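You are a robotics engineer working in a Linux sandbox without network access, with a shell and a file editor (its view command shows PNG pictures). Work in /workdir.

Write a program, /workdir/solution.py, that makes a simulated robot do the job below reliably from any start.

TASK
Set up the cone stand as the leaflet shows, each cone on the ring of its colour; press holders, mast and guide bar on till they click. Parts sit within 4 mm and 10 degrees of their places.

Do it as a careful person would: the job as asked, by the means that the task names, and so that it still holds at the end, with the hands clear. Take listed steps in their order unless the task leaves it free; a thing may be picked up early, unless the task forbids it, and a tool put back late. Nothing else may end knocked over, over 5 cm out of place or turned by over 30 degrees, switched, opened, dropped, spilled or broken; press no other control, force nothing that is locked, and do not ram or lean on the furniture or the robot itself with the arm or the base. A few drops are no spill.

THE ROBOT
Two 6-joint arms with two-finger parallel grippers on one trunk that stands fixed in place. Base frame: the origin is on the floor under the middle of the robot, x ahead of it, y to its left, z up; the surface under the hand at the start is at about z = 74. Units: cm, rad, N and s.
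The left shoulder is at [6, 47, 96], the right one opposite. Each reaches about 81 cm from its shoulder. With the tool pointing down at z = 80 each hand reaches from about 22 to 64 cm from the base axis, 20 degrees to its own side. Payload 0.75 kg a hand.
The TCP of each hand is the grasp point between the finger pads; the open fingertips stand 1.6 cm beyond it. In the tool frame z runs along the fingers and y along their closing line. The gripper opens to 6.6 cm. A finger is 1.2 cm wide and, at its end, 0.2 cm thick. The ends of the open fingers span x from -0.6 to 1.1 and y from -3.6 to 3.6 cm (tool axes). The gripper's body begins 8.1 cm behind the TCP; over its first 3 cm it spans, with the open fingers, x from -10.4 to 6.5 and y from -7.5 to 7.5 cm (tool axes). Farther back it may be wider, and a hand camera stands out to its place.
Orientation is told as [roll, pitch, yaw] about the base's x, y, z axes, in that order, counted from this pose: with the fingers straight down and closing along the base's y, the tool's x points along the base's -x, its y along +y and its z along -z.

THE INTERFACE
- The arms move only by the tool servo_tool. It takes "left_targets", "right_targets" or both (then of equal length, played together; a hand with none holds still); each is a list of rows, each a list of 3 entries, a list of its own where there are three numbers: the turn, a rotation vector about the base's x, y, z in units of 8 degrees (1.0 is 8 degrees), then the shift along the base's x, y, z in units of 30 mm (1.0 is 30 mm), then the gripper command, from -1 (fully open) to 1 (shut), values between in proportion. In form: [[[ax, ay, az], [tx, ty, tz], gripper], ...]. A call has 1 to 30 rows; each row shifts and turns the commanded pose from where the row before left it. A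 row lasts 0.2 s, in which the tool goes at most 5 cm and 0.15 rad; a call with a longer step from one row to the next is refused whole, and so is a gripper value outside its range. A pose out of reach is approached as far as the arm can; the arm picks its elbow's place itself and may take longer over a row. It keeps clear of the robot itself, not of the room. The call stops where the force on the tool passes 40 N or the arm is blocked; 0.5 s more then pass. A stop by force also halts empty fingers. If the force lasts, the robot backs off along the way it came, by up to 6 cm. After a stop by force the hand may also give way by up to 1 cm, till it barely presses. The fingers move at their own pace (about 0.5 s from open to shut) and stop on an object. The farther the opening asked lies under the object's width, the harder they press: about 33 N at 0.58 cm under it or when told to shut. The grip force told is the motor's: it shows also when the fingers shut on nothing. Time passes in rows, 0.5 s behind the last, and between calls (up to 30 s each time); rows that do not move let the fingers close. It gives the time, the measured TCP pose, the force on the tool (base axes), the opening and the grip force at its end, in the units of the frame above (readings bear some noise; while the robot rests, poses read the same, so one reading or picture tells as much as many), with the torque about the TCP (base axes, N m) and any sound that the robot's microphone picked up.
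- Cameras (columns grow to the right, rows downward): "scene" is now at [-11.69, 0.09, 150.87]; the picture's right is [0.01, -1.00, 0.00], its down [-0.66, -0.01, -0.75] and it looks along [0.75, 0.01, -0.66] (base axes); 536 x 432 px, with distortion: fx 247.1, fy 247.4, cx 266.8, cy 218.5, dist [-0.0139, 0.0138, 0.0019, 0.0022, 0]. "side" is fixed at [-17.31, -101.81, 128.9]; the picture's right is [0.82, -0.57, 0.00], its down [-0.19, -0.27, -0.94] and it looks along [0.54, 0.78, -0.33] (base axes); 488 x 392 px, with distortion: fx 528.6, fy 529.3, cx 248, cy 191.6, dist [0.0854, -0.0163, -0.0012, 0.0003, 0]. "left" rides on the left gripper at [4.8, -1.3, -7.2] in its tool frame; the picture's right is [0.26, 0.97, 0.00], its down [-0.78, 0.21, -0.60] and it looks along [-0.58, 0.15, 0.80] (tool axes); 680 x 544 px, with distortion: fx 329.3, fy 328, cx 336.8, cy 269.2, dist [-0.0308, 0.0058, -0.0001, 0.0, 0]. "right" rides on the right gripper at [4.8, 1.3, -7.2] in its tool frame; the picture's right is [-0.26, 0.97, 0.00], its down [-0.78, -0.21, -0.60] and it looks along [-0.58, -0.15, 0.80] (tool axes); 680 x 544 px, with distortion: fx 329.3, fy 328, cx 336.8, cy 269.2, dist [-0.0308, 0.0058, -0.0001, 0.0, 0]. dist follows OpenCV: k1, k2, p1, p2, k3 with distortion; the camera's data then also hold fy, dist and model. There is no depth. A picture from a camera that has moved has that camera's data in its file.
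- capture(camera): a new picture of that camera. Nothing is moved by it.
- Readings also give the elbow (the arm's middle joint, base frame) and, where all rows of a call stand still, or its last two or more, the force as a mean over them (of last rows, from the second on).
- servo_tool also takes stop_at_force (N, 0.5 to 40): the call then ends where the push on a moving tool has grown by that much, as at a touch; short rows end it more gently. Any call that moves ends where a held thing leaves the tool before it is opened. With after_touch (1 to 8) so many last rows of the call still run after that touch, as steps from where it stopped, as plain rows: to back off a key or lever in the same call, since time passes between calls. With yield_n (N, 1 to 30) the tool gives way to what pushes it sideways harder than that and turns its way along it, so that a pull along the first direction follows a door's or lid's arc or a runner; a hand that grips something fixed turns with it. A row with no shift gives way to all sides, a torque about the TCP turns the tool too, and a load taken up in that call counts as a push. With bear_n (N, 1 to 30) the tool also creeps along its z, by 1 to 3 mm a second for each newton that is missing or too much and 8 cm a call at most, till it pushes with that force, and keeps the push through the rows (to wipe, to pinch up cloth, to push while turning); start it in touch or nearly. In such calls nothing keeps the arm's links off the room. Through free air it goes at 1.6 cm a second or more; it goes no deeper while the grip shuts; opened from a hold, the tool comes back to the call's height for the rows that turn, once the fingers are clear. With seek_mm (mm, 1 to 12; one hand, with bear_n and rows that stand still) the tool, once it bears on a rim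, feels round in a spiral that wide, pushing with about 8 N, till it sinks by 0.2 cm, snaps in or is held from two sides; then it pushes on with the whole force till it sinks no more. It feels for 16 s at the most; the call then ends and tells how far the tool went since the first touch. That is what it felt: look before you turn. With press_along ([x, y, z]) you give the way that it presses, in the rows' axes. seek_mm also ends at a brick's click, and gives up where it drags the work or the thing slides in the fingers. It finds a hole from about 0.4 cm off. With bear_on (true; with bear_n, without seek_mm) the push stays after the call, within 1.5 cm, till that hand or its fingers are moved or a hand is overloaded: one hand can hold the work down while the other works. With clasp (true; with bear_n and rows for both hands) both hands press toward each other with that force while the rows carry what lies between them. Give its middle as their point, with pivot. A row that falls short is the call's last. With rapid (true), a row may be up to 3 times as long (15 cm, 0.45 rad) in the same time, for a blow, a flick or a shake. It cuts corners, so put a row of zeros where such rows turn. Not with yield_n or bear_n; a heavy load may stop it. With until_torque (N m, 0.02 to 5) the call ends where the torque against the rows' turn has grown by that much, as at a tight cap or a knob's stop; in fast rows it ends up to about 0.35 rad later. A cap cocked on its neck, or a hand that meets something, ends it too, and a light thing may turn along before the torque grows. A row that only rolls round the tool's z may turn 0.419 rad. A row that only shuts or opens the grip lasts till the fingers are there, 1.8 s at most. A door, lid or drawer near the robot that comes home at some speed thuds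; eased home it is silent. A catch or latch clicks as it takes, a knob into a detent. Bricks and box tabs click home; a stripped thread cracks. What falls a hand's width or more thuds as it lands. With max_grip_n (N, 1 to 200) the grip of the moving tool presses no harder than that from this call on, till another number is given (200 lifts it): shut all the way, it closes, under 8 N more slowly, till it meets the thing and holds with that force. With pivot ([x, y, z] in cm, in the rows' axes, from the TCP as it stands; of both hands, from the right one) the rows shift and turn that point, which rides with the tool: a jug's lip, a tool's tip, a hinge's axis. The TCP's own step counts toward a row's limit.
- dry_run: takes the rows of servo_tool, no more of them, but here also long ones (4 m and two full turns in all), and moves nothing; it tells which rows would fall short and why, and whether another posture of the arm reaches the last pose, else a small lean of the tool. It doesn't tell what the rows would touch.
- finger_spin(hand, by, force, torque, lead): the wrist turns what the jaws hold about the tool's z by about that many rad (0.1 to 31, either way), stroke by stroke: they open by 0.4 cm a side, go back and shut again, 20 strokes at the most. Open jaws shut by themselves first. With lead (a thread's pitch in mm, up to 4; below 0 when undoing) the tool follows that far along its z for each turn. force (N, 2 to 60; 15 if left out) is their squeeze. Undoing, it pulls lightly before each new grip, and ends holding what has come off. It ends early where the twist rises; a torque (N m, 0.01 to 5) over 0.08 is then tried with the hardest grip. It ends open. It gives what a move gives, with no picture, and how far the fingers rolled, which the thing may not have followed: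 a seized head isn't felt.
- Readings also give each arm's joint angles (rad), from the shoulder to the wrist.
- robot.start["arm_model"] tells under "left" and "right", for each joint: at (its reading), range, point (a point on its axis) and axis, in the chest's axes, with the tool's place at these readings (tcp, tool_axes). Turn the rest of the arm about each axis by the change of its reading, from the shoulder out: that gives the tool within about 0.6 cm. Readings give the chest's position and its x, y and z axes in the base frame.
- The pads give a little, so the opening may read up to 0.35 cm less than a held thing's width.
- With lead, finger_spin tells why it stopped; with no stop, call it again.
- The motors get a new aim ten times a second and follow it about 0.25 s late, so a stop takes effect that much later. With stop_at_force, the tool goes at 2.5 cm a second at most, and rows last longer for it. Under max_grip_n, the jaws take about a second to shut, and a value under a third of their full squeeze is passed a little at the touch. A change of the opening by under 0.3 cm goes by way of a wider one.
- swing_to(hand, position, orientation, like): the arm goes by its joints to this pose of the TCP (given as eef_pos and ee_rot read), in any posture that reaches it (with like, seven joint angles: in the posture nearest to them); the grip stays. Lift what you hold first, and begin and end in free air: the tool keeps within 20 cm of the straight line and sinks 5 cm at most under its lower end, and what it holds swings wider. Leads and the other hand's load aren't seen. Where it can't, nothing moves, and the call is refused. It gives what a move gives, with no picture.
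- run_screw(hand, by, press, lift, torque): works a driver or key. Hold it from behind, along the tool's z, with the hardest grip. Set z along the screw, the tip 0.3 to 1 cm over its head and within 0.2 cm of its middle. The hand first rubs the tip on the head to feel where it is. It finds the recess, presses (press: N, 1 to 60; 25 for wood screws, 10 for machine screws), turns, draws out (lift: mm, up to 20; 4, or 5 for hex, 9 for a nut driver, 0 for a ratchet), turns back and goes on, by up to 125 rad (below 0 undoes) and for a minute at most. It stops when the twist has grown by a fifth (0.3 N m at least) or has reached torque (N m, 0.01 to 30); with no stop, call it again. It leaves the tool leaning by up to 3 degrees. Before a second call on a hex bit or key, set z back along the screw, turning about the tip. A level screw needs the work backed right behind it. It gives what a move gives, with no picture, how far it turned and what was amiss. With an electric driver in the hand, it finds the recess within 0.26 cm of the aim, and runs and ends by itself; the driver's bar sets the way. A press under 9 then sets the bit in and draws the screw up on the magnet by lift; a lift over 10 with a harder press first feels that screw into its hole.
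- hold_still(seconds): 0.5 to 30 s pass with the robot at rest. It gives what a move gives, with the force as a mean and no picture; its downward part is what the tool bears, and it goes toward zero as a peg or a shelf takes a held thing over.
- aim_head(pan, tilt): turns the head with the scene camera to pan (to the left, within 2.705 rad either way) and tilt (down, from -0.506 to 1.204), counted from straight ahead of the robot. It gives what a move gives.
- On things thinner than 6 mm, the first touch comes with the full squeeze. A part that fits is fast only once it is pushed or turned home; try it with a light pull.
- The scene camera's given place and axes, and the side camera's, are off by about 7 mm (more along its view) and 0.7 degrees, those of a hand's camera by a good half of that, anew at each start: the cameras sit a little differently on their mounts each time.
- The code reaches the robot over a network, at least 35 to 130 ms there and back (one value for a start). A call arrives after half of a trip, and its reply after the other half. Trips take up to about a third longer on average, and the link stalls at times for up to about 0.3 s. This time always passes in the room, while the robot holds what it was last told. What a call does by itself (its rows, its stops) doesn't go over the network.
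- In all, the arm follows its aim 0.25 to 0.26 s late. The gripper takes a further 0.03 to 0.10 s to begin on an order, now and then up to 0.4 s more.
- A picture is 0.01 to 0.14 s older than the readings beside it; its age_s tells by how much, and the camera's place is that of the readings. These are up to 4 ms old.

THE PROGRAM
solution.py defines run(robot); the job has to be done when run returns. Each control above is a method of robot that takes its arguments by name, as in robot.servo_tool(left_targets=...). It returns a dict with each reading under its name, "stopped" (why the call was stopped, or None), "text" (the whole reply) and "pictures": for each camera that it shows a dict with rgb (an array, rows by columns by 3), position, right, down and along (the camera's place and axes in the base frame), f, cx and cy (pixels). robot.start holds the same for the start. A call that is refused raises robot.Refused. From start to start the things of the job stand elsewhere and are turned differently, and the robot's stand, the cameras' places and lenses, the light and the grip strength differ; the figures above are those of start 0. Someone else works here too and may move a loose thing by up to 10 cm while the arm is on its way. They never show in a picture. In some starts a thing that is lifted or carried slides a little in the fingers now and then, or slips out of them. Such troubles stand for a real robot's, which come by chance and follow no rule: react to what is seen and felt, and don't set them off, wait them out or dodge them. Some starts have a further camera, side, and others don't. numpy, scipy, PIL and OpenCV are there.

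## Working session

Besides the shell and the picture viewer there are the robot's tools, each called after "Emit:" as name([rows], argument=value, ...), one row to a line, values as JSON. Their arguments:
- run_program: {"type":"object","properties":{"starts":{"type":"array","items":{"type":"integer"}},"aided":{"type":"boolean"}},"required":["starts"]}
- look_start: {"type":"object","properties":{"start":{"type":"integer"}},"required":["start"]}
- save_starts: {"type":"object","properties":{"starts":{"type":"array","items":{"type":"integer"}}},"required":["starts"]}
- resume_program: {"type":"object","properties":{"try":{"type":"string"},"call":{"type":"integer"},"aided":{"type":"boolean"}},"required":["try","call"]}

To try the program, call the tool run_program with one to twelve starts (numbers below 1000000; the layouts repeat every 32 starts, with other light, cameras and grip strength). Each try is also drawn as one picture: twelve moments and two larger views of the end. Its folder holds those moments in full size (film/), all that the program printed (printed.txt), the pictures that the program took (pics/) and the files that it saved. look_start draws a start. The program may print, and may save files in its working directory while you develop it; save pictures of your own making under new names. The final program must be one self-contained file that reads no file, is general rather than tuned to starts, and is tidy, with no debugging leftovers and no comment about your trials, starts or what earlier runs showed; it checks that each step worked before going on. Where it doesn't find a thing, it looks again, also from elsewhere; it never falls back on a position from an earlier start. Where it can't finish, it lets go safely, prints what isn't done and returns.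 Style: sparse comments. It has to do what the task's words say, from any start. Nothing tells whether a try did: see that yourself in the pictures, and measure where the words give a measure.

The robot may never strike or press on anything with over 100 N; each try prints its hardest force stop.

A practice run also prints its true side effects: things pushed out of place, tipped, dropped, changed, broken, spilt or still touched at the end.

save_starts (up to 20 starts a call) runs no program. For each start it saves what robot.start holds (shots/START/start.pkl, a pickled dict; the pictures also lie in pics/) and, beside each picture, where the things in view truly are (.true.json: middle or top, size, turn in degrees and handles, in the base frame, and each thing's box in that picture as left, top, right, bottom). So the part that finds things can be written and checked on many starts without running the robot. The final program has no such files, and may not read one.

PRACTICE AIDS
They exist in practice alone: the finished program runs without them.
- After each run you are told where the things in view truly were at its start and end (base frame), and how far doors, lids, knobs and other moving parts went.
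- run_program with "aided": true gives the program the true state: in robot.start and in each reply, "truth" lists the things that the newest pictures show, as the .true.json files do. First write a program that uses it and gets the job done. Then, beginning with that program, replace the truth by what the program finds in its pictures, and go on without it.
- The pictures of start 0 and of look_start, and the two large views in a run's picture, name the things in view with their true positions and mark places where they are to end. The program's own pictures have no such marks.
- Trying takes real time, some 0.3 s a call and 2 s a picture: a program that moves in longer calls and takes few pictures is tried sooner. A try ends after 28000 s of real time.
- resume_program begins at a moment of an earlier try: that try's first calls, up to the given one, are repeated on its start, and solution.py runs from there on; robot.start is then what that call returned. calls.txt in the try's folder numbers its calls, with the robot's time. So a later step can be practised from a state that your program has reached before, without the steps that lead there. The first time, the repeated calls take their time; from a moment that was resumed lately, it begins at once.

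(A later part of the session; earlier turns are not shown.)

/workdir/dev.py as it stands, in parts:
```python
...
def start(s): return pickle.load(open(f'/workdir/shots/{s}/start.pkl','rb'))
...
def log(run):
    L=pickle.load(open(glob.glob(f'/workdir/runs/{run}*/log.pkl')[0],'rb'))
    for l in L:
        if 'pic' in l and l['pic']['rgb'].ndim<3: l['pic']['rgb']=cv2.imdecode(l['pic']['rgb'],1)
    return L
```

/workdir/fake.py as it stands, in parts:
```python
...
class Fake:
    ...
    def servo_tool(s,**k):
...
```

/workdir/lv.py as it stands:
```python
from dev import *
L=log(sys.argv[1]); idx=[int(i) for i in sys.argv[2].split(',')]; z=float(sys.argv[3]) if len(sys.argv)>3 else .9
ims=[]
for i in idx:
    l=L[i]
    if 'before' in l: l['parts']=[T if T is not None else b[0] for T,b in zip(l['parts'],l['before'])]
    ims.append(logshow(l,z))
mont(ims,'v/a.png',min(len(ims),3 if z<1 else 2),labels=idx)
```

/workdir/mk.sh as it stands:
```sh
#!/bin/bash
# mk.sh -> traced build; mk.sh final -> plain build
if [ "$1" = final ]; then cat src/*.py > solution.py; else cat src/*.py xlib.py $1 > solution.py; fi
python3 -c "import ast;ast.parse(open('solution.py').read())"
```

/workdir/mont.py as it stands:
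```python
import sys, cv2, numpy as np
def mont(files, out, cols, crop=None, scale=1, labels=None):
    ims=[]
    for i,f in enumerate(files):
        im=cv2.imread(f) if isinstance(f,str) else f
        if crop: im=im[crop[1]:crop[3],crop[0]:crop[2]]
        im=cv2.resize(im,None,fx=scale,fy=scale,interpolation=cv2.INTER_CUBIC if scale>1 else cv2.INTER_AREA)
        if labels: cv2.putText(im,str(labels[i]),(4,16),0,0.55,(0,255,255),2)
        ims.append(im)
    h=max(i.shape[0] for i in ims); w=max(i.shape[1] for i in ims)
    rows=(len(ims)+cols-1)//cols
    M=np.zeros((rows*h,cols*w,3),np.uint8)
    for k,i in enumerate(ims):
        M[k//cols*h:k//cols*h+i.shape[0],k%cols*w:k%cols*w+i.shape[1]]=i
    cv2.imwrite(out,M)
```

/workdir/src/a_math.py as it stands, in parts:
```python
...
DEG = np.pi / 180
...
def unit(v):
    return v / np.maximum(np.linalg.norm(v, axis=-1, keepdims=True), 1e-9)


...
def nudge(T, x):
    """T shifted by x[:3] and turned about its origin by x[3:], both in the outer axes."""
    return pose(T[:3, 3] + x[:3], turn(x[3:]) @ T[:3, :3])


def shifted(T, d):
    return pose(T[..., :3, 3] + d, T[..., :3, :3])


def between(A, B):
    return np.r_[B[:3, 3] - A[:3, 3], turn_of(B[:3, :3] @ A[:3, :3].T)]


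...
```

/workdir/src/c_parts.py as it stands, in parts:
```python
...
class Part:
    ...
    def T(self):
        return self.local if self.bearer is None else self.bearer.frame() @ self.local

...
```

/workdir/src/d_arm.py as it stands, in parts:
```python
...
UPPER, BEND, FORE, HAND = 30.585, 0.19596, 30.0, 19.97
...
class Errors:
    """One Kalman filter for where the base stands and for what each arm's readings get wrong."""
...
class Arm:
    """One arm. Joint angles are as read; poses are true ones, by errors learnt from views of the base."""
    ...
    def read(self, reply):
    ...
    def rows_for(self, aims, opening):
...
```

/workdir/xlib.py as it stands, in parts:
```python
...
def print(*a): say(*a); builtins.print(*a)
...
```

View /workdir/runs/017_start0/film.png

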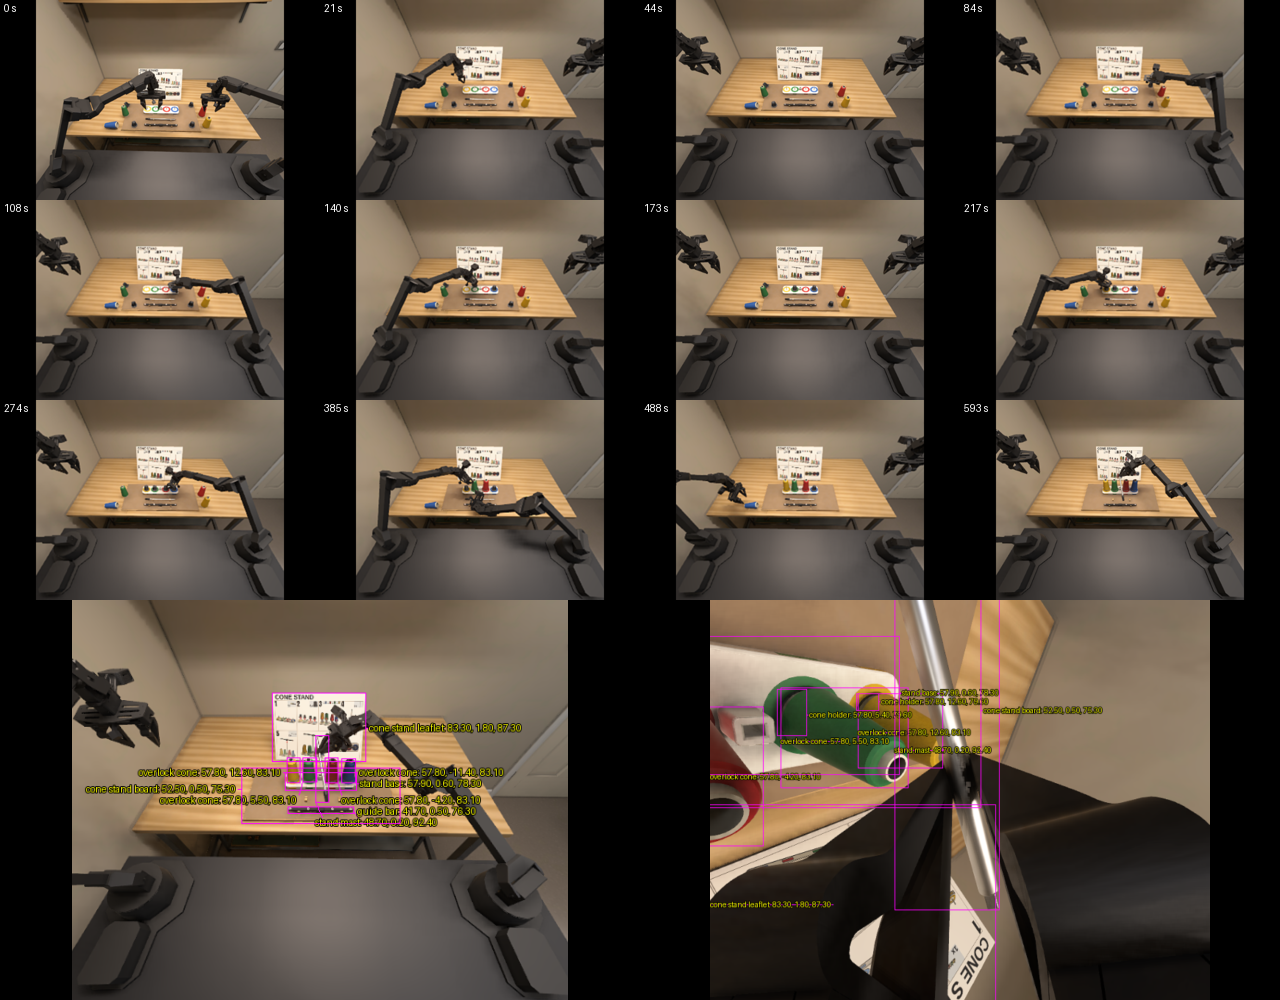

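```bash
cd /workdir && cut -c1-200 runs/017_start0/trace.txt | sed 's/ base \[.*//' | head -330 | tail -n +28 | grep -v '^    slide' | head -190
```

```text
  look 12 right base None 0.0 0.0 hol+0.93 0.1s
        hol true [64.9, -27.3, 81.0] tilt 1/1 err [ 0.76 -0.47  0.06]
[35 t92 r95] insert right a holder
  look 13 right base True 0.04 0.1 hol+0.95 0.2s
        hol true [58.2, -11.5, 85.3] tilt 1/0 err [ 0.8  -0.43  0.05]
    centre right a holder: F [-1.2, -0.7, -0.5] gap 3.48 off [-0.05  0.05  4.28] true [58.0, -11.4, 83.8] tilt 1/1 err [ 0.8  -0.47  0.08]
  look 14 right base True 0.02 0.1 hol+0.91 0.2s
        hol true [58.0, -11.5, 82.3] tilt 0/0 err [ 0.81 -0.5  -0.05]
    >> heard snap stopped None
    press right a holder: F [7.4, 6.2, 8.7] gap 3.48 off [-0.01  0.02  0.03] true [58.0, -11.5, 79.7] tilt 1/1 err [ 0.78 -0.47 -0.07]
    choose_grip a holder: 5.26 left pinch [0.  0.  2.2] z [ 0.15  0.55 -0.82] toolz [ 0.1   0.57 -0.82]
[48 t119 r136] take left a holder
  look 15 left base None 0.0 0.0 hol+0.90 blu+0.71 0.2s
        hol true [41.8, 21.5, 77.4] tilt 0/0 err [ 0.81 -0.41 -0.05]
  look 16 left base None 0.0 0.0 hol+0.83 gre+0.73 0.2s
        hol true [41.5, 21.5, 81.6] tilt 1/1 err [ 0.89 -0.38 -0.09]
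[55 t133 r152] insert left a holder
  look 17 left base True 0.08 0.0 hol+0.82 0.2s
        hol true [57.8, 5.3, 84.3] tilt 4/3 err [ 0.95 -0.41 -0.01]
    centre left a holder: F [4.1, -3.2, -0.5] gap 3.46 off [-0.03 -0.02  4.3 ] true [58.0, 5.3, 84.0] tilt 1/1 err [ 0.9 -0.4 -0.1]
  look 18 left base True 0.1 0.0 hol+0.80 0.3s
        hol true [58.0, 5.3, 82.6] tilt 0/0 err [ 0.85 -0.45  0.03]
    >> heard snap stopped None
    press left a holder: F [8.2, -6.7, 11.9] gap 3.46 off [-0.14  0.09 -0.09] true [57.9, 5.4, 79.6] tilt 0/0 err [ 0.82 -0.47 -0.09]
    choose_grip a holder: 5.17 left pinch [ 0.  -0.   2.2] z [-0.5   0.29 -0.82] toolz [ 0.28 -0.7  -0.66]
[69 t160 r194] take left a holder
  look 19 left base None 0.0 0.0 hol-0.40 gre+0.60 0.4s
        hol true [64.0, 32.7, 77.0] tilt 31/15 err [ 0.41 -0.87  0.52]
      new hol true [64.0, 32.7, 77.0] tilt 31/27 err [ 0.85 -0.17 -0.12]
[71 t165 r200] search 
  look 20 scene
  look 21 right base True 0.01 0.1 gre+0.88 mas+0.88 0.3s
      new gui true [41.7, 0.5, 76.3] tilt 0/1 err [ 0.85 -0.46  0.06]
    choose_grip a holder: 5.56 left pinch [ 0.  -0.   2.2] z [ 0.3  -0.3  -0.91] toolz [ 0.24 -0.13 -0.96]
[77 t184 r217] take left a holder
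  look 22 left base None 0.0 0.0 hol+0.81 0.2s
        hol true [64.0, 32.7, 77.0] tilt 31/31 err [ 0.9  -0.37 -0.08]
  look 23 left base None 0.0 0.0 hol+0.83 0.1s
        hol true [63.8, 32.7, 80.8] tilt 28/27 err [ 0.88 -0.38 -0.03]
[84 t197 r235] insert left a holder
  look 24 left base True 0.04 0.0 hol+0.80 0.2s
        hol true [58.0, 12.7, 85.2] tilt 2/2 err [ 0.87 -0.53 -0.02]
    centre left a holder: F [0.5, -0.6, -0.7] gap 3.48 off [-0.14 -0.17  4.36] true [57.8, 12.4, 84.0] tilt 2/2 err [ 0.89 -0.47 -0.04]
  look 25 left base True 0.03 0.1 hol+0.85 0.2s
        hol true [57.8, 12.6, 82.4] tilt 0/0 err [ 0.87 -0.52  0.  ]
    >> heard snap stopped None
    press left a holder: F [7.8, -4.4, 9.8] gap 3.48 off [-0.01 -0.04  0.01] true [57.8, 12.6, 79.6] tilt 0/1 err [ 0.86 -0.55  0.01]
    choose_grip a holder: 5.10 right pinch [0.  0.  2.2] z [-0.   -0.57 -0.82] toolz [-0.01 -0.57 -0.82]
[99 t229 r279] take right a holder
  look 26 right base None 0.0 0.0 hol+0.88 yel+0.77 red+0.59 0.3s
        hol true [42.5, -24.0, 77.4] tilt 0/0 err [ 0.76 -0.42 -0.  ]
  look 27 right base None 0.0 0.0 hol+0.83 yel+0.56 red+0.69 0.3s
        hol true [42.3, -24.0, 81.7] tilt 0/0 err [ 0.81 -0.4   0.01]
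[106 t243 r295] insert right a holder
  look 28 right base True 0.01 0.1 hol+0.95 mas+0.93 0.2s
        hol true [57.7, -4.4, 84.4] tilt 4/4 err [ 0.83 -0.49 -0.02]
    centre right a holder: F [-1.1, -0.7, 0.4] gap 3.43 off [-0.16  0.14  4.49] true [57.7, -4.1, 84.0] tilt 1/1 err [ 0.85 -0.47  0.09]
  look 29 right base True 0.03 0.0 hol+0.91 mas+0.86 0.2s
        hol true [57.9, -4.2, 82.3] tilt 0/0 err [ 0.74 -0.54 -0.03]
    >> heard snap stopped None
    press right a holder: F [6.2, 5.1, 8.2] gap 3.43 off [ 0.04 -0.06  0.07] true [57.9, -4.2, 79.6] tilt 1/1 err [ 0.77 -0.56  0.07]
    choose_grip the red cone: 5.33 right pinch [-0.  -0.   8.3] z [ 0.18 -0.68 -0.71] toolz [ 0.18 -0.64 -0.75]
[121 t274 r344] take right the red cone
  look 30 right base None 0.0 0.0 yel+0.68 red+0.94 0.3s
        red true [54.6, -34.8, 79.3] tilt 0/0 err [ 0.71 -0.48 -0.07]
  look 31 right base None 0.0 0.0 red+0.61 0.5s
        red true [54.9, -34.5, 83.8] tilt 0/1 err [ 0.71 -0.48 -0.05]
[129 t292 r363] insert right the red cone
  look 32 right base None 0.0 0.0 gre+0.90 red+0.74 blu+0.50 0.4s
        red true [57.9, -4.4, 88.1] tilt 3/4 err [ 0.77 -0.57  0.03]
  look 33 left base True 0.14 0.6 red+0.67 mas+0.98 0.5s
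        red true [57.8, -4.4, 88.2] tilt 3/3 err [ 0.73 -0.53 -0.04]
    centre right the red cone: F [-3.6, -1.6, -1.3] gap 4.17 off [-0.26 -0.06  4.11] true [57.9, -4.3, 87.1] tilt 3/2 err [ 0.6  -0.48  0.09]
  look 34 left base True 0.04 0.1 red+0.82 mas+0.99 0.3s
        red true [57.9, -4.1, 86.1] tilt 0/0 err [ 0.75 -0.66  0.07]
    press right the red cone: F [-1.6, -0.4, -1.0] gap 4.17 off [-0.06 -0.06  0.09] true [57.9, -4.2, 83.2] tilt 0/0 err [ 0.69 -0.71 -0.03]
[144 t327 r407] inspect the red cone right
  look 35 right base None 0.0 0.0 red+0.86 0.1s
        red true [57.8, -4.2, 83.1] tilt 0/0 err [ 0.86 -0.56  0.03]
    choose_grip the green cone: 5.35 left pinch [0.  0.  8.3] z [-0.18 -0.68 -0.71] toolz [-0.16 -0.7  -0.7 ]
[146 t333 r414] take left the green cone
  look 36 left base None 0.0 0.0 gre+0.77 0.2s
        gre true [52.7, 30.9, 80.6] tilt 0/0 err [ 1.05 -0.48 -0.03]
  look 37 left base None 0.0 0.0 gre-0.41 0.5s
        gre true [52.3, 31.1, 84.7] tilt 1/1 err [ 1.04 -0.46 -0.06]
[154 t350 r434] insert left the green cone
  look 38 left base None 0.0 0.0 yel+0.65 gre+0.57 0.6s
        gre true [58.0, 5.6, 88.2] tilt 3/3 err [ 0.8  -0.49 -0.01]
  look 39 right base True 0.05 0.2 gre+0.75 mas+0.84 gui+0.94 0.4s
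        gre true [58.0, 5.6, 88.3] tilt 3/3 err [ 0.89 -0.6   0.02]
    centre left the green cone: F [1.0, -0.2, -1.2] gap 4.2 off [-0.03  0.19  4.21] true [57.8, 5.4, 87.2] tilt 2/2 err [ 0.91 -0.6   0.08]
  look 40 right base True 0.04 0.0 gre+0.86 mas+0.86 gui+0.91 0.3s
        gre true [57.7, 5.4, 85.7] tilt 0/1 err [ 0.82 -0.55 -0.06]
    press left the green cone: F [0.5, -0.1, -0.5] gap 4.2 off [0.02 0.1  0.01] true [57.8, 5.5, 83.1] tilt 0/0 err [ 0.8  -0.54 -0.01]
[169 t385 r483] inspect the green cone left
  look 41 left base True 0.05 0.1 yel+0.60 gre+0.82 0.3s
        gre true [57.8, 5.5, 83.1] tilt 0/0 err [ 0.82 -0.47 -0.  ]
    choose_grip the yellow cone: 2.83 right pinch [0.  0.  8.3] z [-0.   -0.82 -0.57] toolz [ 0.06 -0.81 -0.58]
[171 t392 r492] take right the yellow cone
  look 42 right base None 0.0 0.0 yel+0.88 0.1s
        yel true [43.2, -35.3, 79.3] tilt 0/0 err [ 0.69 -0.45 -0.03]
  look 43 right base None 0.0 0.0 yel+0.65 0.5s
        yel true [43.4, -35.1, 84.1] tilt 1/1 err [ 0.73 -0.27 -0.34]
[179 t414 r513] hand_over right the yellow cone
  look 44 right base None 0.0 0.0 yel+0.79 0.3s
        yel true [38.0, 8.3, 89.8] tilt 24/24 err [ 0.89 -0.58  0.02]
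[182 t425 r528] take left the yellow cone
  look 45 left base None 0.0 0.0 yel+0.69 mas+0.95 gui+0.90 0.5s
        yel true [38.0, 8.2, 89.7] tilt 24/24 err [ 0.84 -0.4  -0.19]
  look 46 left base None 0.0 0.0 yel+0.68 mas+0.49 gui+0.91 0.9s
        yel true [38.0, 8.1, 89.7] tilt 24/24 err [ 0.84 -0.34 -0.13]
[190 t442 r551] insert left the yellow cone
  look 47 left base None 0.0 0.0 yel+0.62 mas+0.80 gui+0.77 0.9s
        yel true [57.8, 12.8, 88.4] tilt 1/1 err [ 0.83 -0.44 -0.11]
  look 48 right base True 0.06 0.2 yel+0.67 mas+0.91 0.4s
        yel true [57.8, 12.8, 88.5] tilt 0/1 err [ 0.93 -0.52  0.05]
    centre left the yellow cone: F [-0.3, 1.1, -1.7] gap 4.84 off [-0.07  0.02  4.17] true [57.7, 12.7, 87.1] tilt 0/0 err [ 0.92 -0.59  0.15]
  look 49 right base True 0.01 0.1 yel+0.83 mas+0.93 0.3s
        yel true [57.8, 12.6, 85.8] tilt 0/0 err [ 0.93 -0.41  0.04]
    press left the yellow cone: F [0.5, -0.5, -2.3] gap 4.84 off [ 0.04 -0.02  0.08] true [57.8, 12.6, 83.1] tilt 0/0 err [ 0.93 -0.48  0.06]
[203 t476 r592] inspect the yellow cone left
  look 50 left base True 0.05 0.0 yel+0.65 mas+0.69 gui+0.77 0.8s
        yel true [57.8, 12.6, 83.1] tilt 0/0 err [ 0.85 -0.49  0.  ]
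    choose_grip the blue cone: 3.16 left pinch [0.  0.  6.5] z [ 1.    0.   -0.09] toolz [ 0.04 -0.19 -0.98]
[205 t483 r600] take left the blue cone
  look 51 left base None 0.0 0.0 blu+0.97 0.1s
        blu true [40.7, 39.7, 76.3] tilt 96/96 err [ 1.03 -0.33 -0.07]
  look 52 left base None 0.0 0.0 blu+0.65 0.5s
        blu true [40.7, 39.7, 80.9] tilt 96/96 err [ 1.04 -0.34  0.02]
[213 t498 r615] hand_over left the blue cone
  look 53 left base None 0.0 0.0 blu+0.64 0.5s
        blu true [46.0, -4.7, 91.0] tilt 46/46 err [ 0.75 -0.46  0.03]
[216 t509 r628] take right the blue cone
  look 54 right base True 0.09 0.2 blu+0.74 mas+0.98 0.4s
        blu true [45.9, -4.7, 91.0] tilt 46/46 err [ 0.78 -0.45 -0.04]
  look 55 right base True 0.11 0.2 blu+0.68 mas+1.00 0.7s
        blu true [45.5, -4.6, 90.7] tilt 46/46 err [ 1.   -0.62  0.01]
[226 t527 r647] insert right the blue cone
  look 56 right base True 0.13 0.2 blu+0.50 0.7s
        blu true [57.9, -11.4, 88.8] tilt 1/1 err [ 0.82 -0.61  0.01]
    centre right the blue cone: F [-6.5, -3.8, -1.8] gap 4.14 off [-0.   -0.1   4.53] true [58.0, -11.5, 87.6] tilt 1/1 err [ 0.88 -0.57  0.01]
  look 57 right base True 0.0 0.0 blu+0.53 0.6s
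        blu true [57.8, -11.4, 85.3] tilt 0/0 err [ 0.77 -0.62  0.01]
    press right the blue cone: F [-3.1, -2.8, -1.5] gap 4.14 off [-0.2  -0.07  0.09] true [57.7, -11.5, 83.1] tilt 1/0 err [ 0.83 -0.57  0.07]
[237 t555 r682] inspect the blue cone right
  look 58 right base True 0.05 0.1 blu+0.49 0.5s
        blu true [57.8, -11.4, 83.1] tilt 1/1 err [ 0.81 -0.6  -0.02]
    choose_grip the mast: 3.05 right pinch [ 0.  0. 19.] z [-0.   -0.97 -0.26] toolz [ 0.01  0.25 -0.97]
[238 t555 r684] take right the mast
  look 59 right base True 0.08 0.1 mas+0.98 gui+0.73 0.4s
        mas true [47.5, 0.6, 76.6] tilt 90/89 err [ 0.88 -0.34 -0.07]
  look 60 right base True 0.3 0.6 mas+0.94 gui+0.67 0.3s
        mas true [47.4, 0.3, 80.3] tilt 89/89 err [ 0.99 -0.2  -0.09]
[246 t573 r703] insert right the mast
    >> out of reach
Trouble: the right arm was stopped: out of reach
  look 61 right base True 0.11 0.0 mas+0.91 0.2s
        mas true [48.5, 0.1, 92.0] tilt 62/62 err [ 0.74 -0.46 -0.07]
[248 t580 r711] insert right the mast
Trouble: no free way for the right arm
  look 62 right base True 0.74 1.5 mas+0.90 0.2s
        mas true [48.6, 0.2, 92.5] tilt 62/62 err [ 0.58  0.03 -0.41]
[249 t580 r714] hand_over right the mast
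Trouble: no free way for the right arm
  look 63 right base False 0.0 0.0 mas+0.91 0.2s
        mas true [48.6, 0.2, 92.5] tilt 62/62 err [ 0.6   0.03 -0.4 ]
[250 t580 r753] hand_over right the mast
Trouble: no free way for the right arm
  look 64 right base False 0.0 0.0 mas+0.90 0.3s
        mas true [48.7, 0.2, 92.5] tilt 61/62 err [ 0.5   0.03 -0.4 ]
[251 t580 r760] hand_over right the mast
Trouble: no free way for the right arm
  look 65 right base False 0.0 0.0 mas+0.91 0.2s
        mas true [48.7, 0.2, 92.5] tilt 61/62 err [ 0.5   0.03 -0.4 ]
[252 t580 r765] hand_over right the mast
Trouble: no free way for the right arm
  look 66 right base False 0.0 0.0 mas+0.92 0.2s
        mas true [48.7, 0.2, 92.4] tilt 61/62 err [ 0.51  0.03 -0.3 ]
[253 t580 r770] hand_over right the mast
Trouble: no free way for the right arm
  look 67 right base False 0.0 0.0 mas+0.92 0.2s
        mas true [48.7, 0.2, 92.4] tilt 61/62 err [ 0.51  0.03 -0.3 ]
[254 t580 r776] hand_over right the mast
Trouble: no free way for the right arm
[254 t580 r778] finish 
[254 t580 r778] set_down right the mast
Trouble: no free way for the right arm
[254 t580 r781] set_down right the mast
Trouble: no free way for the right arm
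[254 t580 r784] set_down right the mast
```

```bash
cd /workdir && ls runs/017_start0/ && sed -n '244,252p' runs/017_start0/calls.txt | cut -c1-400; cat dev.py | head -40; python3 - <<'E' 2>&1 | tail -20
from dev import *
L=log('017')
for i in (59,60,61,62,63):
    print(i,np.degrees(L[i]['arms'][1][0]).round(1),L[i]['arms'][1][2][:3,3].round(1), np.degrees(L[i]['x'][23:29]).round(1))
E
```

```text
calls.txt
film
film.png
log.pkl
pics
printed.txt
solution.py
trace.txt
244 570.5 s servo_tool
245 572.7 s servo_tool
246 572.8 s capture
247 579.7 s servo_tool
248 579.8 s capture
249 581.0 s capture
250 583.5 s capture
251 586.1 s capture
252 588.2 s capture
import pickle, json, glob, sys, time
from mont import mont
for f in sorted(glob.glob('/workdir/src/*.py')): exec(compile(open(f).read(),f,'exec'))
np.set_printoptions(precision=2,suppress=True,linewidth=170)
def things(s):
    T={}
    for c in ['scene','left','right','side']:
        for t in json.load(open(f'/workdir/shots/{s}/pics/000_{c}.true.json'))['things']: T[(t['name'],tuple(t['centre']))]=t
    return list(T.values())
def start(s): return pickle.load(open(f'/workdir/shots/{s}/start.pkl','rb'))
def rdT(rd,h): return pose(rd[h+'_eef_pos'],Rotation.from_euler('xyz',rd[h+'_ee_rot']).as_matrix()@np.diag([-1.,1,-1]))
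def show(view,models,z=1,box=None,gain=.7,others=(),flip=True):
    im=(255*(view.rgb[...,::-1].clip(0,255)/255.)**gain).astype(np.uint8)
    if box is not None and len(box)==3:
        c=view.project(np.array(box[0],float)); w,h=box[1:]; x0=int(np.clip(c[0]-w/2,0,view.width-w)); y0=int(np.clip(c[1]-h/2,0,view.height-h)); box=(x0,y0,x0+w,y0+h)
    x0,y0,x1,y1=box or (0,0,view.width,view.height)
    im=cv2.resize(im[y0:y1,x0:x1],None,fx=z,fy=z,interpolation=cv2.INTER_CUBIC)
    for pieces,T in models:
        X,N,K=outline(view,pieces,T,others)
        if not len(X): continue
        uv=view.project(apply(T,X)); off,q=find_edges(view,pieces,K,uv,N,2)
        for u,o,qq in zip(uv,off,q):
            cv2.circle(im,tuple(np.round(((u-[x0,y0]+.5)*z-.5)*16).astype(int)),16,(0,255,0) if qq>.15 and abs(o)<1.2 else (255,0,255),-1,cv2.LINE_AA,4)
    return cv2.rotate(im,cv2.ROTATE_180) if flip else im
def logview(l):
    v=View(l['pic'],l.get('gain',1.))
    if l['tool'] is None: v.T=l['T']; return v
    v.T=inv(l['tool'])@l['T']; v.paint(v.blocked,finger_model(l['gap'])[1],np.eye(4)); v.blocked=cv2.dilate(v.blocked,np.ones((7,7))); v.T=l['T']; return v
MODELS=[HOLDER]*4+[cone_model(c) for c in COLOURS]+[MAST,BAR]
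def logshow(l,z=1,box=None,gain=.65):
    return show(logview(l),[(BASE,l['B'])]+[(m,T) for m,T in zip(MODELS,l['parts']) if T is not None],z,box,gain,flip=l['tool'] is not None)
def log(run):
    L=pickle.load(open(glob.glob(f'/workdir/runs/{run}*/log.pkl')[0],'rb'))
    for l in L:
        if 'pic' in l and l['pic']['rgb'].ndim<3: l['pic']['rgb']=cv2.imdecode(l['pic']['rgb'],1)
    return L
59 [ 41.   47.   58.8   8.   68.5 128.1] [48.2 -8.3 84.3] [-0.9 -0.   0.3  1.9 -0.8 -0.8]
60 [ 41.5  50.9  57.5   9.8  64.8 127.2] [48.4 -6.6 81.2] [-0.5  0.7 -0.4  1.6 -0.9 -0.7]
61 [32.3 67.4 12.7 48.5 78.  -2.1] [55.   0.  95.5] [-0.5  0.7 -0.3  1.6 -0.9 -0.7]
62 [32.3 67.4 12.7 48.5 78.  -2.1] [54.9  0.7 95.7] [ 0.8  0.5 -0.4  1.6 -0.9 -0.8]
63 [32.3 67.4 12.7 48.5 78.  -2.1] [54.9  0.7 95.7] [ 0.8  0.5 -0.4  1.6 -0.9 -0.8]
```

```bash
cd /workdir && cat > e10.py <<'E'

def run(robot):
    e=Errors(); a=Arm(robot,'right',e); a.other=a
    print(robot.start['arm_model']['right'] if 0 else '')
    cmd=shifted(a.told,-a.shoulder)
    def go(rows):
        nonlocal cmd
        r=robot.servo_tool(right_targets=rows); a.read(r)
        for rv,t,g in rows: cmd=nudge(cmd,np.r_[np.array(t)*3,np.array(rv)*8*DEG])
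        w=lambda T:np.linalg.norm(T[:3,3]-HAND*T[:3,2])
        print('span cmd %.2f meas %.2f'%(w(cmd),w(shifted(a.told,-a.shoulder))),'d',between(cmd,shifted(a.told,-a.shoulder))[:3],np.degrees(a.q).round(1),[k for k in r if 'reach' in k],r['stopped'])
        return r
    rows=[r for r,_ in a.rows_for([np.radians([0,40,45,0,70,20])],6.6)]
    go(rows+[[[0,0,0],[0,0,0],-1]]*2)
    d=unit(cmd[:3,3]-HAND*cmd[:3,2])
    for s in (1,.6,.4,.3,.3,.3,.3,.3,.3,.5,.5,.5):
        r=go([[[0,0,0],list(d*s/3),-1]])
    print(r['text'][:900])
    for s in (0,-1,-1,-2,-2): go([[[0,0,0],list(d*s/3),-1]])
E
./mk.sh e10.py
```

```text
(no output)
```

Emit:
run_program(starts=[0], aided=true)

```text
start 0: the program ran to its end; ended at 17 s after 18 calls; force stops 0; side effects: none; picture: runs/018_start0/film.png
truly, at the start (base frame, cm): overlock cone middle [43.2, -35.3, 79.3], turned 91.0 degrees; overlock cone middle [52.7, 30.9, 80.6], turned -54.0 degrees; overlock cone middle [54.6, -34.8, 79.3], turned 179.0 degrees; overlock cone middle [40.7, 39.7, 76.3], turned -165.0 degrees; cone holder middle [64.0, 32.7, 77.0], turned -106.0 degrees; cone holder middle [41.8, 21.5, 77.4], turned 23.0 degrees; cone holder middle [42.5, -24.0, 77.4], turned -57.0 degrees; cone holder middle [65.0, -27.4, 77.4], turned -111.0 degrees; stand mast middle [47.5, 0.6, 76.6], turned -116.0 degrees; guide bar middle [41.7, 0.5, 76.3], turned -90.0 degrees; cone stand board middle [52.5, 0.5, 75.3], turned -90.0 degrees; stand base middle [58.0, 0.5, 78.3], turned -90.0 degrees
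truly, at the end (base frame, cm): overlock cone middle [43.2, -35.3, 79.3], turned 91.0 degrees; overlock cone middle [52.7, 30.9, 80.6], turned -54.0 degrees; overlock cone middle [54.6, -34.8, 79.3], turned 179.0 degrees; overlock cone middle [40.7, 39.7, 76.3], turned -165.0 degrees; cone holder middle [64.0, 32.7, 77.0], turned -106.0 degrees; cone holder middle [41.8, 21.5, 77.4], turned 23.0 degrees; cone holder middle [42.5, -24.0, 77.4], turned -57.0 degrees; cone holder middle [65.0, -27.4, 77.4], turned -111.0 degrees; stand mast middle [47.5, 0.6, 76.6], turned -116.0 degrees; guide bar middle [41.7, 0.5, 76.3], turned -90.0 degrees; cone stand board middle [52.5, 0.5, 75.3], turned -90.0 degrees; stand base middle [58.0, 0.5, 78.3], turned -90.0 degrees
1] [-0.1 46.  33.7  0.1 75.5 20.2] [] None
span cmd 59.98 meas 59.83 d [-0.02 -0.04 -0.57] [-0.1 48.3 29.3  0.1 77.7 20.2] [] None
span cmd 60.28 meas 60.19 d [ 0.02 -0.07 -0.51] [-0.1 50.5 24.6  0.1 80.2 20.2] [] None
span cmd 60.58 meas 60.50 d [ 0.03 -0.06 -0.56] [-0.1 54.1 17.5  0.1 83.8 20.1] [] None
span cmd 60.88 meas 60.50 d [-0.24 -0.06 -0.63] [-0.1 54.1 17.4  0.2 83.7 20.1] [] None
span cmd 61.18 meas 60.55 d [-0.42 -0.06 -0.76] [-0.1 55.2 15.5  0.2 84.5 20.1] [] None
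span cmd 61.48 meas 60.56 d [-0.69 -0.06 -0.86] [-0.1 55.2 15.5  0.2 84.6 20.1] ['right hand out of reach, approached as far as the arm can'] None
span cmd 61.78 meas 60.56 d [-0.97 -0.05 -0.97] [-0.1 55.2 15.5  0.2 84.7 20.1] [] None
span cmd 62.28 meas 60.56 d [-1.43 -0.05 -1.15] [-0.1 55.2 15.5  0.2 84.7 20.1] ['right hand out of reach, approached as far as the arm can'] None
span cmd 62.78 meas 60.58 d [-1.89 -0.04 -1.39] [-0.1 55.6 14.7  0.2 85.1 20.1] ['right hand out of reach, approached as far as the arm can'] None
span cmd 63.28 meas 60.58 d [-2.37 -0.04 -1.56] [-0.1 55.6 14.7  0.2 85.1 20.1] ['right hand out of reach, approached as far as the arm can'] None
clock: 12.7
left_eef_pos: [34.73, 5.69, 103.25]
left_ee_rot: [0.014, 0.014, -0.005]
left_contact_force: [-0.3, 1.4, 0.1]
left_torque: [-0.01, -0.03, -0.02]
left_finger_gap: 6.62
left_finger_force: 0.1
left_joint angles: [0.962, 0.567, 0.0, 0.833, 0.003, 1.761, 0.956]
left_elbow: [17.9, 29.79, 117.98]
right_eef_pos: [70.71, -47.05, 100.07]
right_ee_rot: [0.161, -0.403, -0.386]
right_contact_force: [-3.4, -0.8, 0.1]
right_torque: [-0.01, -0.1, -0.03]
right_finger_gap: 6.61
right_finger_force: 0.1
right_joint angles: [-0.002, 0.969, 0.0, 0.257, 0.003, 1.484, 0.351]
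right_elbow: [34.08, -46.83, 107.96]
right hand out of reach, approached as far as the arm can: row 1 (row 1: the arm is stretched; short by 0.5 cm and 0.0 rad)
right joints allow a turn about the tool's z of: [2.618, -3.316]
chest position: [-0.01, -0.0, 96.0]
chest axes: [[1.0, 0.0, 0.0], [0.0, 1.0, 0.0], [0.0, 0.0, 1.0]]
head 
span cmd 63.28 meas 60.59 d [-2.36 -0.04 -1.55] [-0.1 55.6 14.6  0.2 85.1 20.1] [] None
span cmd 62.28 meas 59.75 d [-2.15 -0.03 -3.01] [-0.1 49.1 30.4  0.1 77.1 20.3] [] None
span cmd 61.28 meas 58.73 d [-2.16 -0.01 -2.95] [-0.1 44.5 39.8  0.2 72.3 20.2] [] None
span cmd 59.28 meas 56.72 d [-2.22 -0.01 -2.71] [-0.1 38.  52.4  0.1 66.  20.2] [] None
span cmd 57.28 meas 54.63 d [-2.32 -0.01 -2.7 ] [-0.1 33.1 62.4  0.1 61.  20.3] [] None
```

```bash
cd /workdir && python3 lv.py 017 60,61,62,63 1 2>&1 | tail -3
```

```text
(no output)
```

View /workdir/v/a.png

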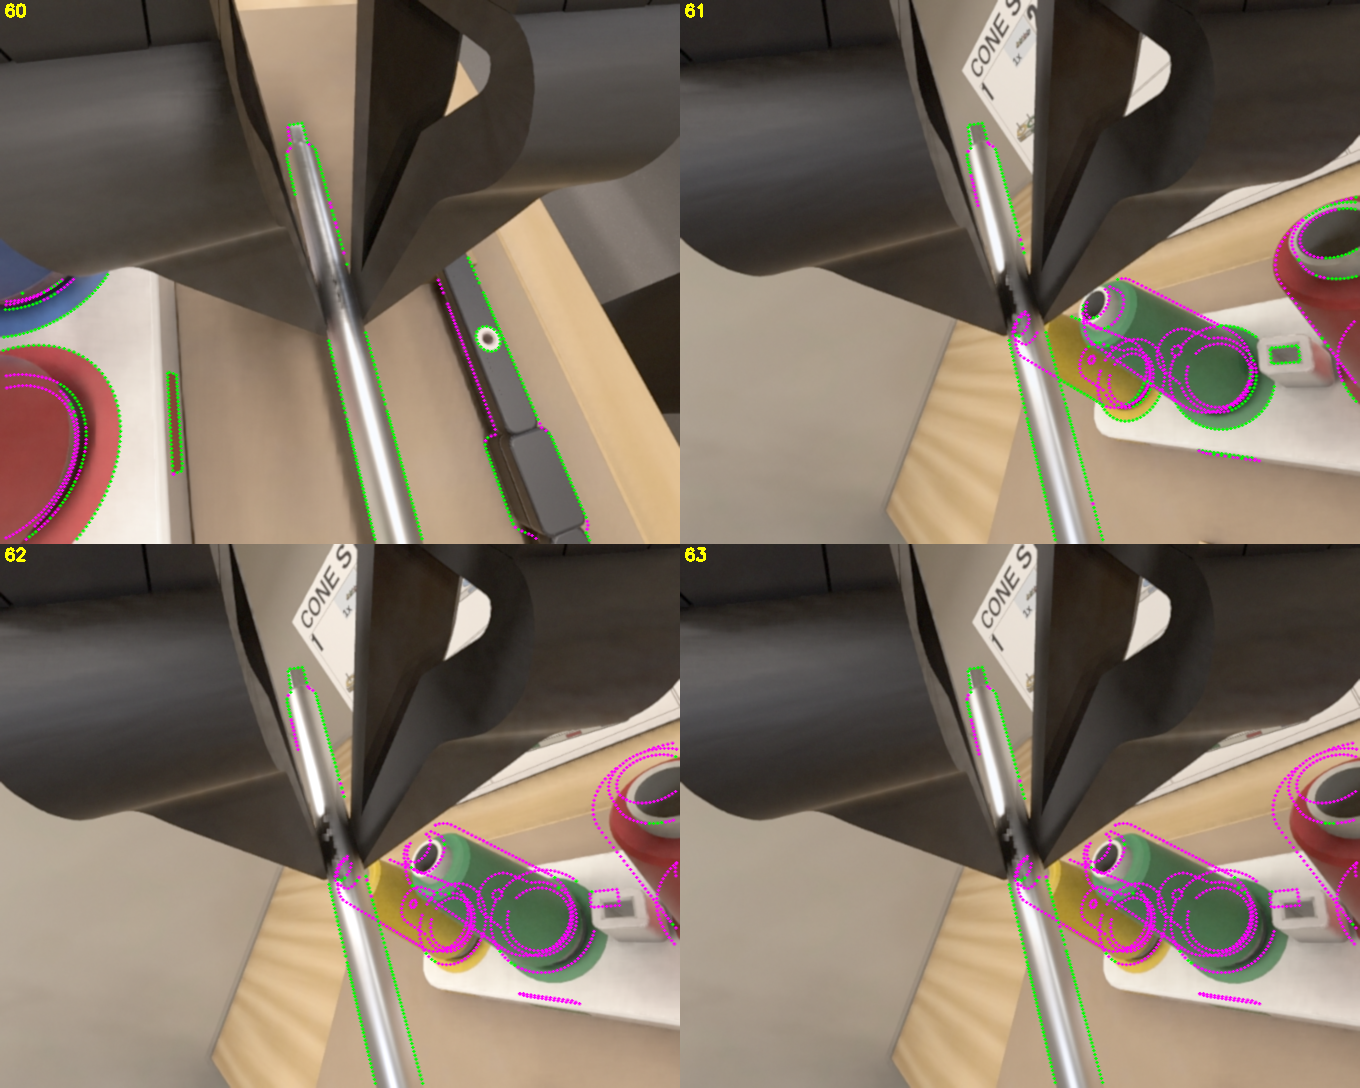

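```bash
cd /workdir && cat src/b_vision.py
```

```text
# ---------------------------------------------------------------- pictures and edge fitting

COLOURS = ("yellow", "green", "red", "blue")
EDGE_BIAS = 0.35


class Piece:
    """A convex part of a model. A flat one (with a facing) is seen from that side only."""

    def __init__(self, points, look, around=None, facing=None, weight=1.0, edges=True):
        self.points = np.asarray(points, float)
        self.look, self.around, self.facing = look, around, facing
        self.weight, self.edges = weight, edges
        self.planes = None
        if facing is None:
            self.planes = np.unique(ConvexHull(self.points).equations.round(5), axis=0)

    def hides(self, eye, X, margin=0.0, beyond=-0.12):
        """Whether the sight lines from eye to X (and so much farther) pass through the piece."""
        d = X - eye
        length = np.linalg.norm(d, axis=1)
        start = self.planes[:, :3] @ eye + self.planes[:, 3] - margin
        rate = (d / length[:, None]) @ self.planes[:, :3].T
        t = -start / np.where(np.abs(rate) < 1e-9, 1e-9, rate)
        enter = np.where(rate < 0, t, -np.inf).max(1)
        leave = np.where(rate >= 0, t, np.inf).min(1)
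        return (enter < leave) & (enter < length + beyond) & (leave > 0)


class View:
    """A picture with its camera; T (columns: right, down, along) is the camera's pose."""

    def __init__(self, pic, gain=1.0):
        u, _, v = np.linalg.svd(np.array([pic["right"], pic["down"], pic["along"]], float).T)
        self.read = pose(pic["position"], u @ v)
        self.T = self.read
        self.K = np.array([[pic["f"], 0, pic["cx"]], [0, pic.get("fy", pic["f"]), pic["cy"]], [0, 0, 1.0]])
        self.dist = np.array(pic.get("dist", [0] * 5), float)
        self.gain = gain
        self.rgb = cv2.GaussianBlur((np.asarray(pic["rgb"]) * gain).astype(np.float32), (0, 0), 0.6)
        self.height, self.width = self.rgb.shape[:2]
        self.blocked = self.blank()
        self.maps = {}

    @property
    def eye(self):
        return self.T[:3, 3]

    def regained(self, gain):
        other = copy.copy(self)
        other.rgb, other.gain, other.maps = (self.rgb * gain / self.gain).astype(np.float32), gain, {}
        return other

    def likeness(self, look):
        if not self.maps:
            log = np.log(self.rgb + 6)
            u, v = log[..., 0] - log[..., 1], log[..., 2] - log[..., 1]
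            value = self.rgb.max(2)
            level, tint = np.log(value + 8), np.maximum(np.abs(u), np.abs(v))
            neutral = soft(u - v, 0.44, 0.26) * soft(tint, 0.34, 0.22)
            dull = soft(0.48 - (u - v) + 0.55 * (5.2 - level), 0.2, 0.45)
            self.maps = {
                "yellow": soft(-v, 0.55, 0.74) * soft(u, 0.5, 0.38) * soft(u, -0.15, -0.05) * soft(-v - u, 0.3, 0.45),
                "green": soft(np.minimum(-u, -v), 0.04, 0.18),
                "red": soft(u, 0.42, 0.65) * soft(u + v, 0.05, 0.3),
                "blue": soft(np.minimum(v, v - u - 0.15), 0.08, 0.22),
                "level": level,
                "grey": neutral,
                "dark": np.maximum(dull * soft(tint, 0.4, 0.28) * soft(value, 175, 135), soft(value, 50, 30)),
                "steel": np.maximum(soft(u - v, 0.42, 0.28), soft(value, 135, 100)) * soft(tint, 0.45, 0.33),
                "black": soft(value, 95, 55),
                "white": neutral * soft(value, 90, 150),
                "odd": np.maximum(np.maximum(dull, soft(u - v, 0.34, 0.2)), soft(u - v, 0.8, 1) * soft(value, 70, 100)),
            }
        return self.maps[look]

    def project(self, X):
        C = (np.asarray(X) - self.eye) @ self.T[:3, :3]
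        z = np.maximum(C[..., 2], 0.05)
        x, y = C[..., 0] / z, C[..., 1] / z
        r = np.minimum(x * x + y * y, 2.5)
        k1, k2, p1, p2, k3 = self.dist
        g = 1 + r * (k1 + r * (k2 + r * k3))
        cx, cy = np.clip(x, -1.6, 1.6), np.clip(y, -1.6, 1.6)
        x, y = x * g + 2 * p1 * cx * cy + p2 * (r + 2 * cx * cx), y * g + p1 * (r + 2 * cy * cy) + 2 * p2 * cx * cy
        return np.stack([self.K[0, 0] * x + self.K[0, 2], self.K[1, 1] * y + self.K[1, 2]], -1)

    def depth(self, X):
        return (np.asarray(X) - self.eye) @ self.T[:3, 2]

    def rays(self, uv):
        n = cv2.undistortPoints(np.asarray(uv, float).reshape(-1, 1, 2), self.K, self.dist).reshape(-1, 2)
        return np.c_[n, np.ones(len(n))] @ self.T[:3, :3].T

    def at_height(self, uv, z):
        r = self.rays(uv)
        return self.eye + r * ((z - self.eye[2]) / np.minimum(r[:, 2], -1e-3))[:, None]

    def open_at(self, uv, border=3):
        u, v = np.round(uv[..., 0]).astype(int), np.round(uv[..., 1]).astype(int)
        inside = (u >= border) & (u < self.width - border) & (v >= border) & (v < self.height - border)
        return inside & (self.blocked[v.clip(0, self.height - 1), u.clip(0, self.width - 1)] == 0)

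    def patch(self, point, half, scale):
        """A view of what lies within half (cm) round a point, at scale pixels a cm, and a way to cut maps to it."""
        zoom, size = scale * self.depth(point) / self.K[0, 0], int(2 * half * scale)
        A = np.r_[np.c_[zoom * np.eye(2), size / 2 - zoom * self.project(point)], [[0, 0, 1]]]
        small = copy.copy(self)
        small.K, small.width, small.height = A @ self.K, size, size
        return small, lambda image: cv2.warpAffine(cv2.GaussianBlur(image, (0, 0), 0.35 / zoom), A[:2], (size, size))

    def blank(self):
        return np.zeros((self.height, self.width), np.uint8)

    def paint(self, image, pieces, T, value=1):
        for piece in pieces:
            X = apply(T, piece.points)
            X = X[self.depth(X) > 0.4]
            if len(X) > 2:
                hull = cv2.convexHull(self.project(X).clip(-2e4, 2e4).astype(np.float32))
                cv2.fillConvexPoly(image, np.round(hull * 16).astype(np.int32), value, cv2.LINE_8, 4)
        return image


def sample(image, uv):
    uv = uv.astype(np.float32)
    return cv2.remap(image, uv[..., 0], uv[..., 1], cv2.INTER_LINEAR, borderMode=cv2.BORDER_REPLICATE)


def in_sight(view, X, others):
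    """Which points show in the picture, past the other models (pieces, pose)."""
    keep = view.open_at(view.project(X))
    for pieces, T in others:
        eye, local = apply(inv(T), view.eye), apply(inv(T), X)
        for piece in pieces:
            if piece.planes is not None and keep.any():
                keep[keep] = ~piece.hides(eye, local[keep], 0.15, 0.0)
    return keep


def outline(view, pieces, T, others=(), spacing=4.0):
    """Visible outline points of a model: (points in its frame, outward picture normals, piece numbers)."""
    eye = apply(inv(T), view.eye)
    points, normals, owners = [], [], []
    for k, piece in enumerate(pieces):
        P = piece.points
        if not piece.edges or (piece.facing is not None and unit(eye - P.mean(0)) @ piece.facing < 0.12):
            continue
        C = apply(inv(view.T) @ T, P)
        if C[:, 2].min() < 0.5:
            continue
        order = cv2.convexHull((C[:, :2] / C[:, 2:] * 300).astype(np.float32), returnPoints=False)[:, 0]
        A, B = P[order], P[np.roll(order, -1)]
        step = view.project(apply(T, B)) - view.project(apply(T, A))
        ends = np.r_[0, np.cumsum(np.linalg.norm(step, axis=1) + 1e-6)]
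        count = int(np.clip(ends[-1] / spacing, 8, 160))
        at = (np.arange(count) + 0.5) * ends[-1] / count
        i = np.searchsorted(ends, at) - 1
        points.append(A[i] + (B[i] - A[i]) * ((at - ends[i]) / (ends[i + 1] - ends[i]))[:, None])
        normals.append(unit(np.c_[step[i, 1], -step[i, 0]]))
        owners.append(np.full(count, k))
    if not points:
        return np.zeros((0, 3)), np.zeros((0, 2)), np.zeros(0, int)
    X, N, K = np.concatenate(points), np.concatenate(normals), np.concatenate(owners)
    keep = view.open_at(view.project(apply(T, X)))
    X, N, K = X[keep], N[keep], K[keep]
    for k, piece in enumerate(pieces):
        if piece.planes is not None and len(X):
            same = np.array([p.look == piece.look and p.facing is None for p in pieces])[K]
            keep = (K == k) | ~piece.hides(eye, X, 0.02, np.where(same, 99.0, -0.25))
            X, N, K = X[keep], N[keep], K[keep]
    keep = in_sight(view, apply(T, X), others)
    return X[keep], N[keep], K[keep]


def edge_gate(view, pieces, K, inner, outer):
    """How well the picture inside and outside an edge has the looks that the pieces ask for."""
    gate = np.ones(inner.shape[:-1], np.float32)
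    for look, around in {(pieces[k].look, pieces[k].around) for k in np.unique(K)}:
        rows = np.array([(p.look, p.around) == (look, around) for p in pieces])[K]
        inside = lambda name: sample(view.likeness(name), inner[rows])
        outside = lambda name: sample(view.likeness(name), outer[rows])
        if look in ("darker", "lighter"):
            g = soft((outside("level") - inside("level")) * (1 if look == "darker" else -1), 0.05, 0.35)
        elif look == "dark":
            g = soft(outside("level") - inside("level"), -0.15, 0.25) * (0.65 + 0.35 * inside("dark")) \
                * (1 - 0.6 * outside("dark"))
        elif look == "steel":
            g = 0.5 + 0.5 * (inside("grey") - outside("grey"))
        else:
            g = inside(look) * (1 if around else 1 - 0.85 * outside(look))
        gate[rows] = g * outside(around) if around else g
    return gate


def find_edges(view, pieces, K, uv, N, reach):
    """Offsets (px) along the normals to the best edges, and how good these are."""
    s = np.arange(-reach - 1.5, reach + 1.6, 0.5)
    line = uv[:, None] + N[:, None] * s[None, :, None]
    colour = sample(view.rgb, line)
    slope = np.linalg.norm(colour[:, 4:] - colour[:, :-4], axis=2)
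    left, mid, right = slope[:, :-2], slope[:, 1:-1], slope[:, 2:]
    line, s = line[:, 3:-3], s[3:-3]
    gate = edge_gate(view, pieces, K, line - 2.2 * N[:, None], line + 2.2 * N[:, None])
    quality = gate * mid / (mid + 14) * ((mid >= left) & (mid > right)) * view.open_at(line)
    best = (quality * (1 - 0.45 * (s / (reach + 0.5)) ** 2)).argmax(1)
    rows = np.arange(len(uv))
    a, b, c = left[rows, best], mid[rows, best], right[rows, best]
    return s[best] + 0.25 * np.clip((a - c) / np.minimum(a - 2 * b + c, -1e-6), -1, 1), quality[rows, best]


def best_shift(view, pieces, T, others, reach):
    """Searches the picture round the expected outline; gives T moved across the line of sight."""
    X, N, K = outline(view, pieces, T, others, 6.0)
    if len(X) < 8:
        return T
    X, N, K = (a[::1 + len(K) // 160] for a in (X, N, K))
    uv = view.project(apply(T, X))
    stride = 2.0 if reach < 26 else 3.0
    s = np.arange(-reach, reach + 0.1, stride)
    shifts = np.stack(np.meshgrid(s, s), -1).reshape(-1, 2)
    at = uv[:, None] + shifts[None]
    gate = edge_gate(view, pieces, K, at - 3 * N[:, None], at + 3 * N[:, None]) * view.open_at(at)
    shift = shifts[(gate.mean(0) * (1 - 0.2 * (shifts ** 2).sum(1) / reach ** 2)).argmax()]
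    middle = apply(T, X.mean(0))
    centre = view.project(middle)
    a, b = view.rays([centre, centre + shift])
    return shifted(T, (unit(b) - unit(a)) * np.linalg.norm(middle - view.eye))


def spread(shift, twist, axes=None):
    """Information matrix of a pose known to so many cm and degrees along the given axes."""
    A = np.kron(np.eye(2), np.eye(3) if axes is None else axes)
    sigma = np.r_[np.broadcast_to(shift, 3), np.broadcast_to(twist, 3) * DEG]
    return A @ np.diag(sigma ** -2.0) @ A.T


class Fit:
    """Pose T of a model, with the share (support) and number (count) of outline points that met an edge."""

    def __init__(self, T, info, support=0.0, count=0, expected=0):
        self.T, self.info, self.support, self.count, self.expected = T, info, support, count, expected

    def doubt(self, point):
        """Standard deviation (cm) of a point of the model."""
        J = np.c_[np.eye(3), np.cross(np.eye(3), self.T[:3, :3] @ point).T]
        return np.sqrt(np.linalg.eigvalsh(J @ np.linalg.inv(self.info) @ J.T)[-1])


def fit_model(views, pieces, T, prior, others=(), reaches=(8, 5, 3, 2), centre=None):
    """Moves a model till its outline lies on the edges in the views; prior holds it near centre."""
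    centre = T if centre is None else centre
    weights = np.array([p.weight for p in pieces])
    fit = Fit(T, prior)
    for reach in reaches:
        found, expected = [], 0
        for view in views:
            X, N, K = outline(view, pieces, T, others)
            expected += len(X)
            if len(X):
                uv = view.project(apply(T, X))
                offset, quality = find_edges(view, pieces, K, uv, N, reach)
                ok = quality > 0.15
                found.append((view, X[ok], N[ok], (uv + N * offset[:, None])[ok], (quality * weights[K])[ok]))
        if sum(len(f[1]) for f in found) < 6:
            return Fit(T, prior, expected=expected)
        for scale in (0.6 * reach, 0.35 * reach, 0.25 * reach, 0.25 * reach):
            info, pull, count = prior.copy(), -prior @ between(centre, T), 0
            for view, X, N, goal, weight in found:
                W = apply(T, X)
                uv = view.project(W)
                miss = ((goal - uv) * N).sum(1)
                G = np.stack([((view.project(W + 0.01 * e) - uv) * N).sum(1) * 100 for e in np.eye(3)], 1)
                J = np.c_[G, np.cross(W - T[:3, 3], G)]
                w = weight / (1 + (miss / scale) ** 2) ** 2 / max(scale, 0.7) ** 2
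                # All outlines of a picture may show a little too wide or too narrow.
                lean, total = J.T @ w, w.sum() + EDGE_BIAS ** -2
                info += J.T @ (J * w[:, None]) - np.outer(lean, lean) / total
                pull += J.T @ (w * miss) - lean * (w @ miss) / total
                count += int((np.abs(miss) < 1.2).sum())
            T = nudge(T, np.linalg.solve(info, pull))
        fit = Fit(T, info, count / max(expected, 1), count, expected)
    return fit


def search_model(view, pieces, T, prior, others, reach):
    """Like fit_model for a pose that may be off by reach pixels, and nearer or farther than thought."""
    if reach <= 9:
        best = fit_model([view], pieces, T, prior, others, (7, 4, 2, 2))
        if best.support > 0.75:
            return best
    else:
        best = Fit(T, prior)
    X = outline(view, pieces, T, others)[0]
    sight = apply(T, X.mean(0)) - view.eye if len(X) else np.zeros(3)
    for scale in (0, -1, 1):
        start = shifted(T, sight * scale * np.clip(reach / 330, 0.03, 0.07))
        start = best_shift(view, pieces, start, others, max(reach, 10))
        fit = fit_model([view], pieces, start, prior, others, (14, 9, 6, 4, 2, 2), T)
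        best = max(best, fit, key=lambda f: f.support)
        if best.support > 0.8:
            break
    return best
```

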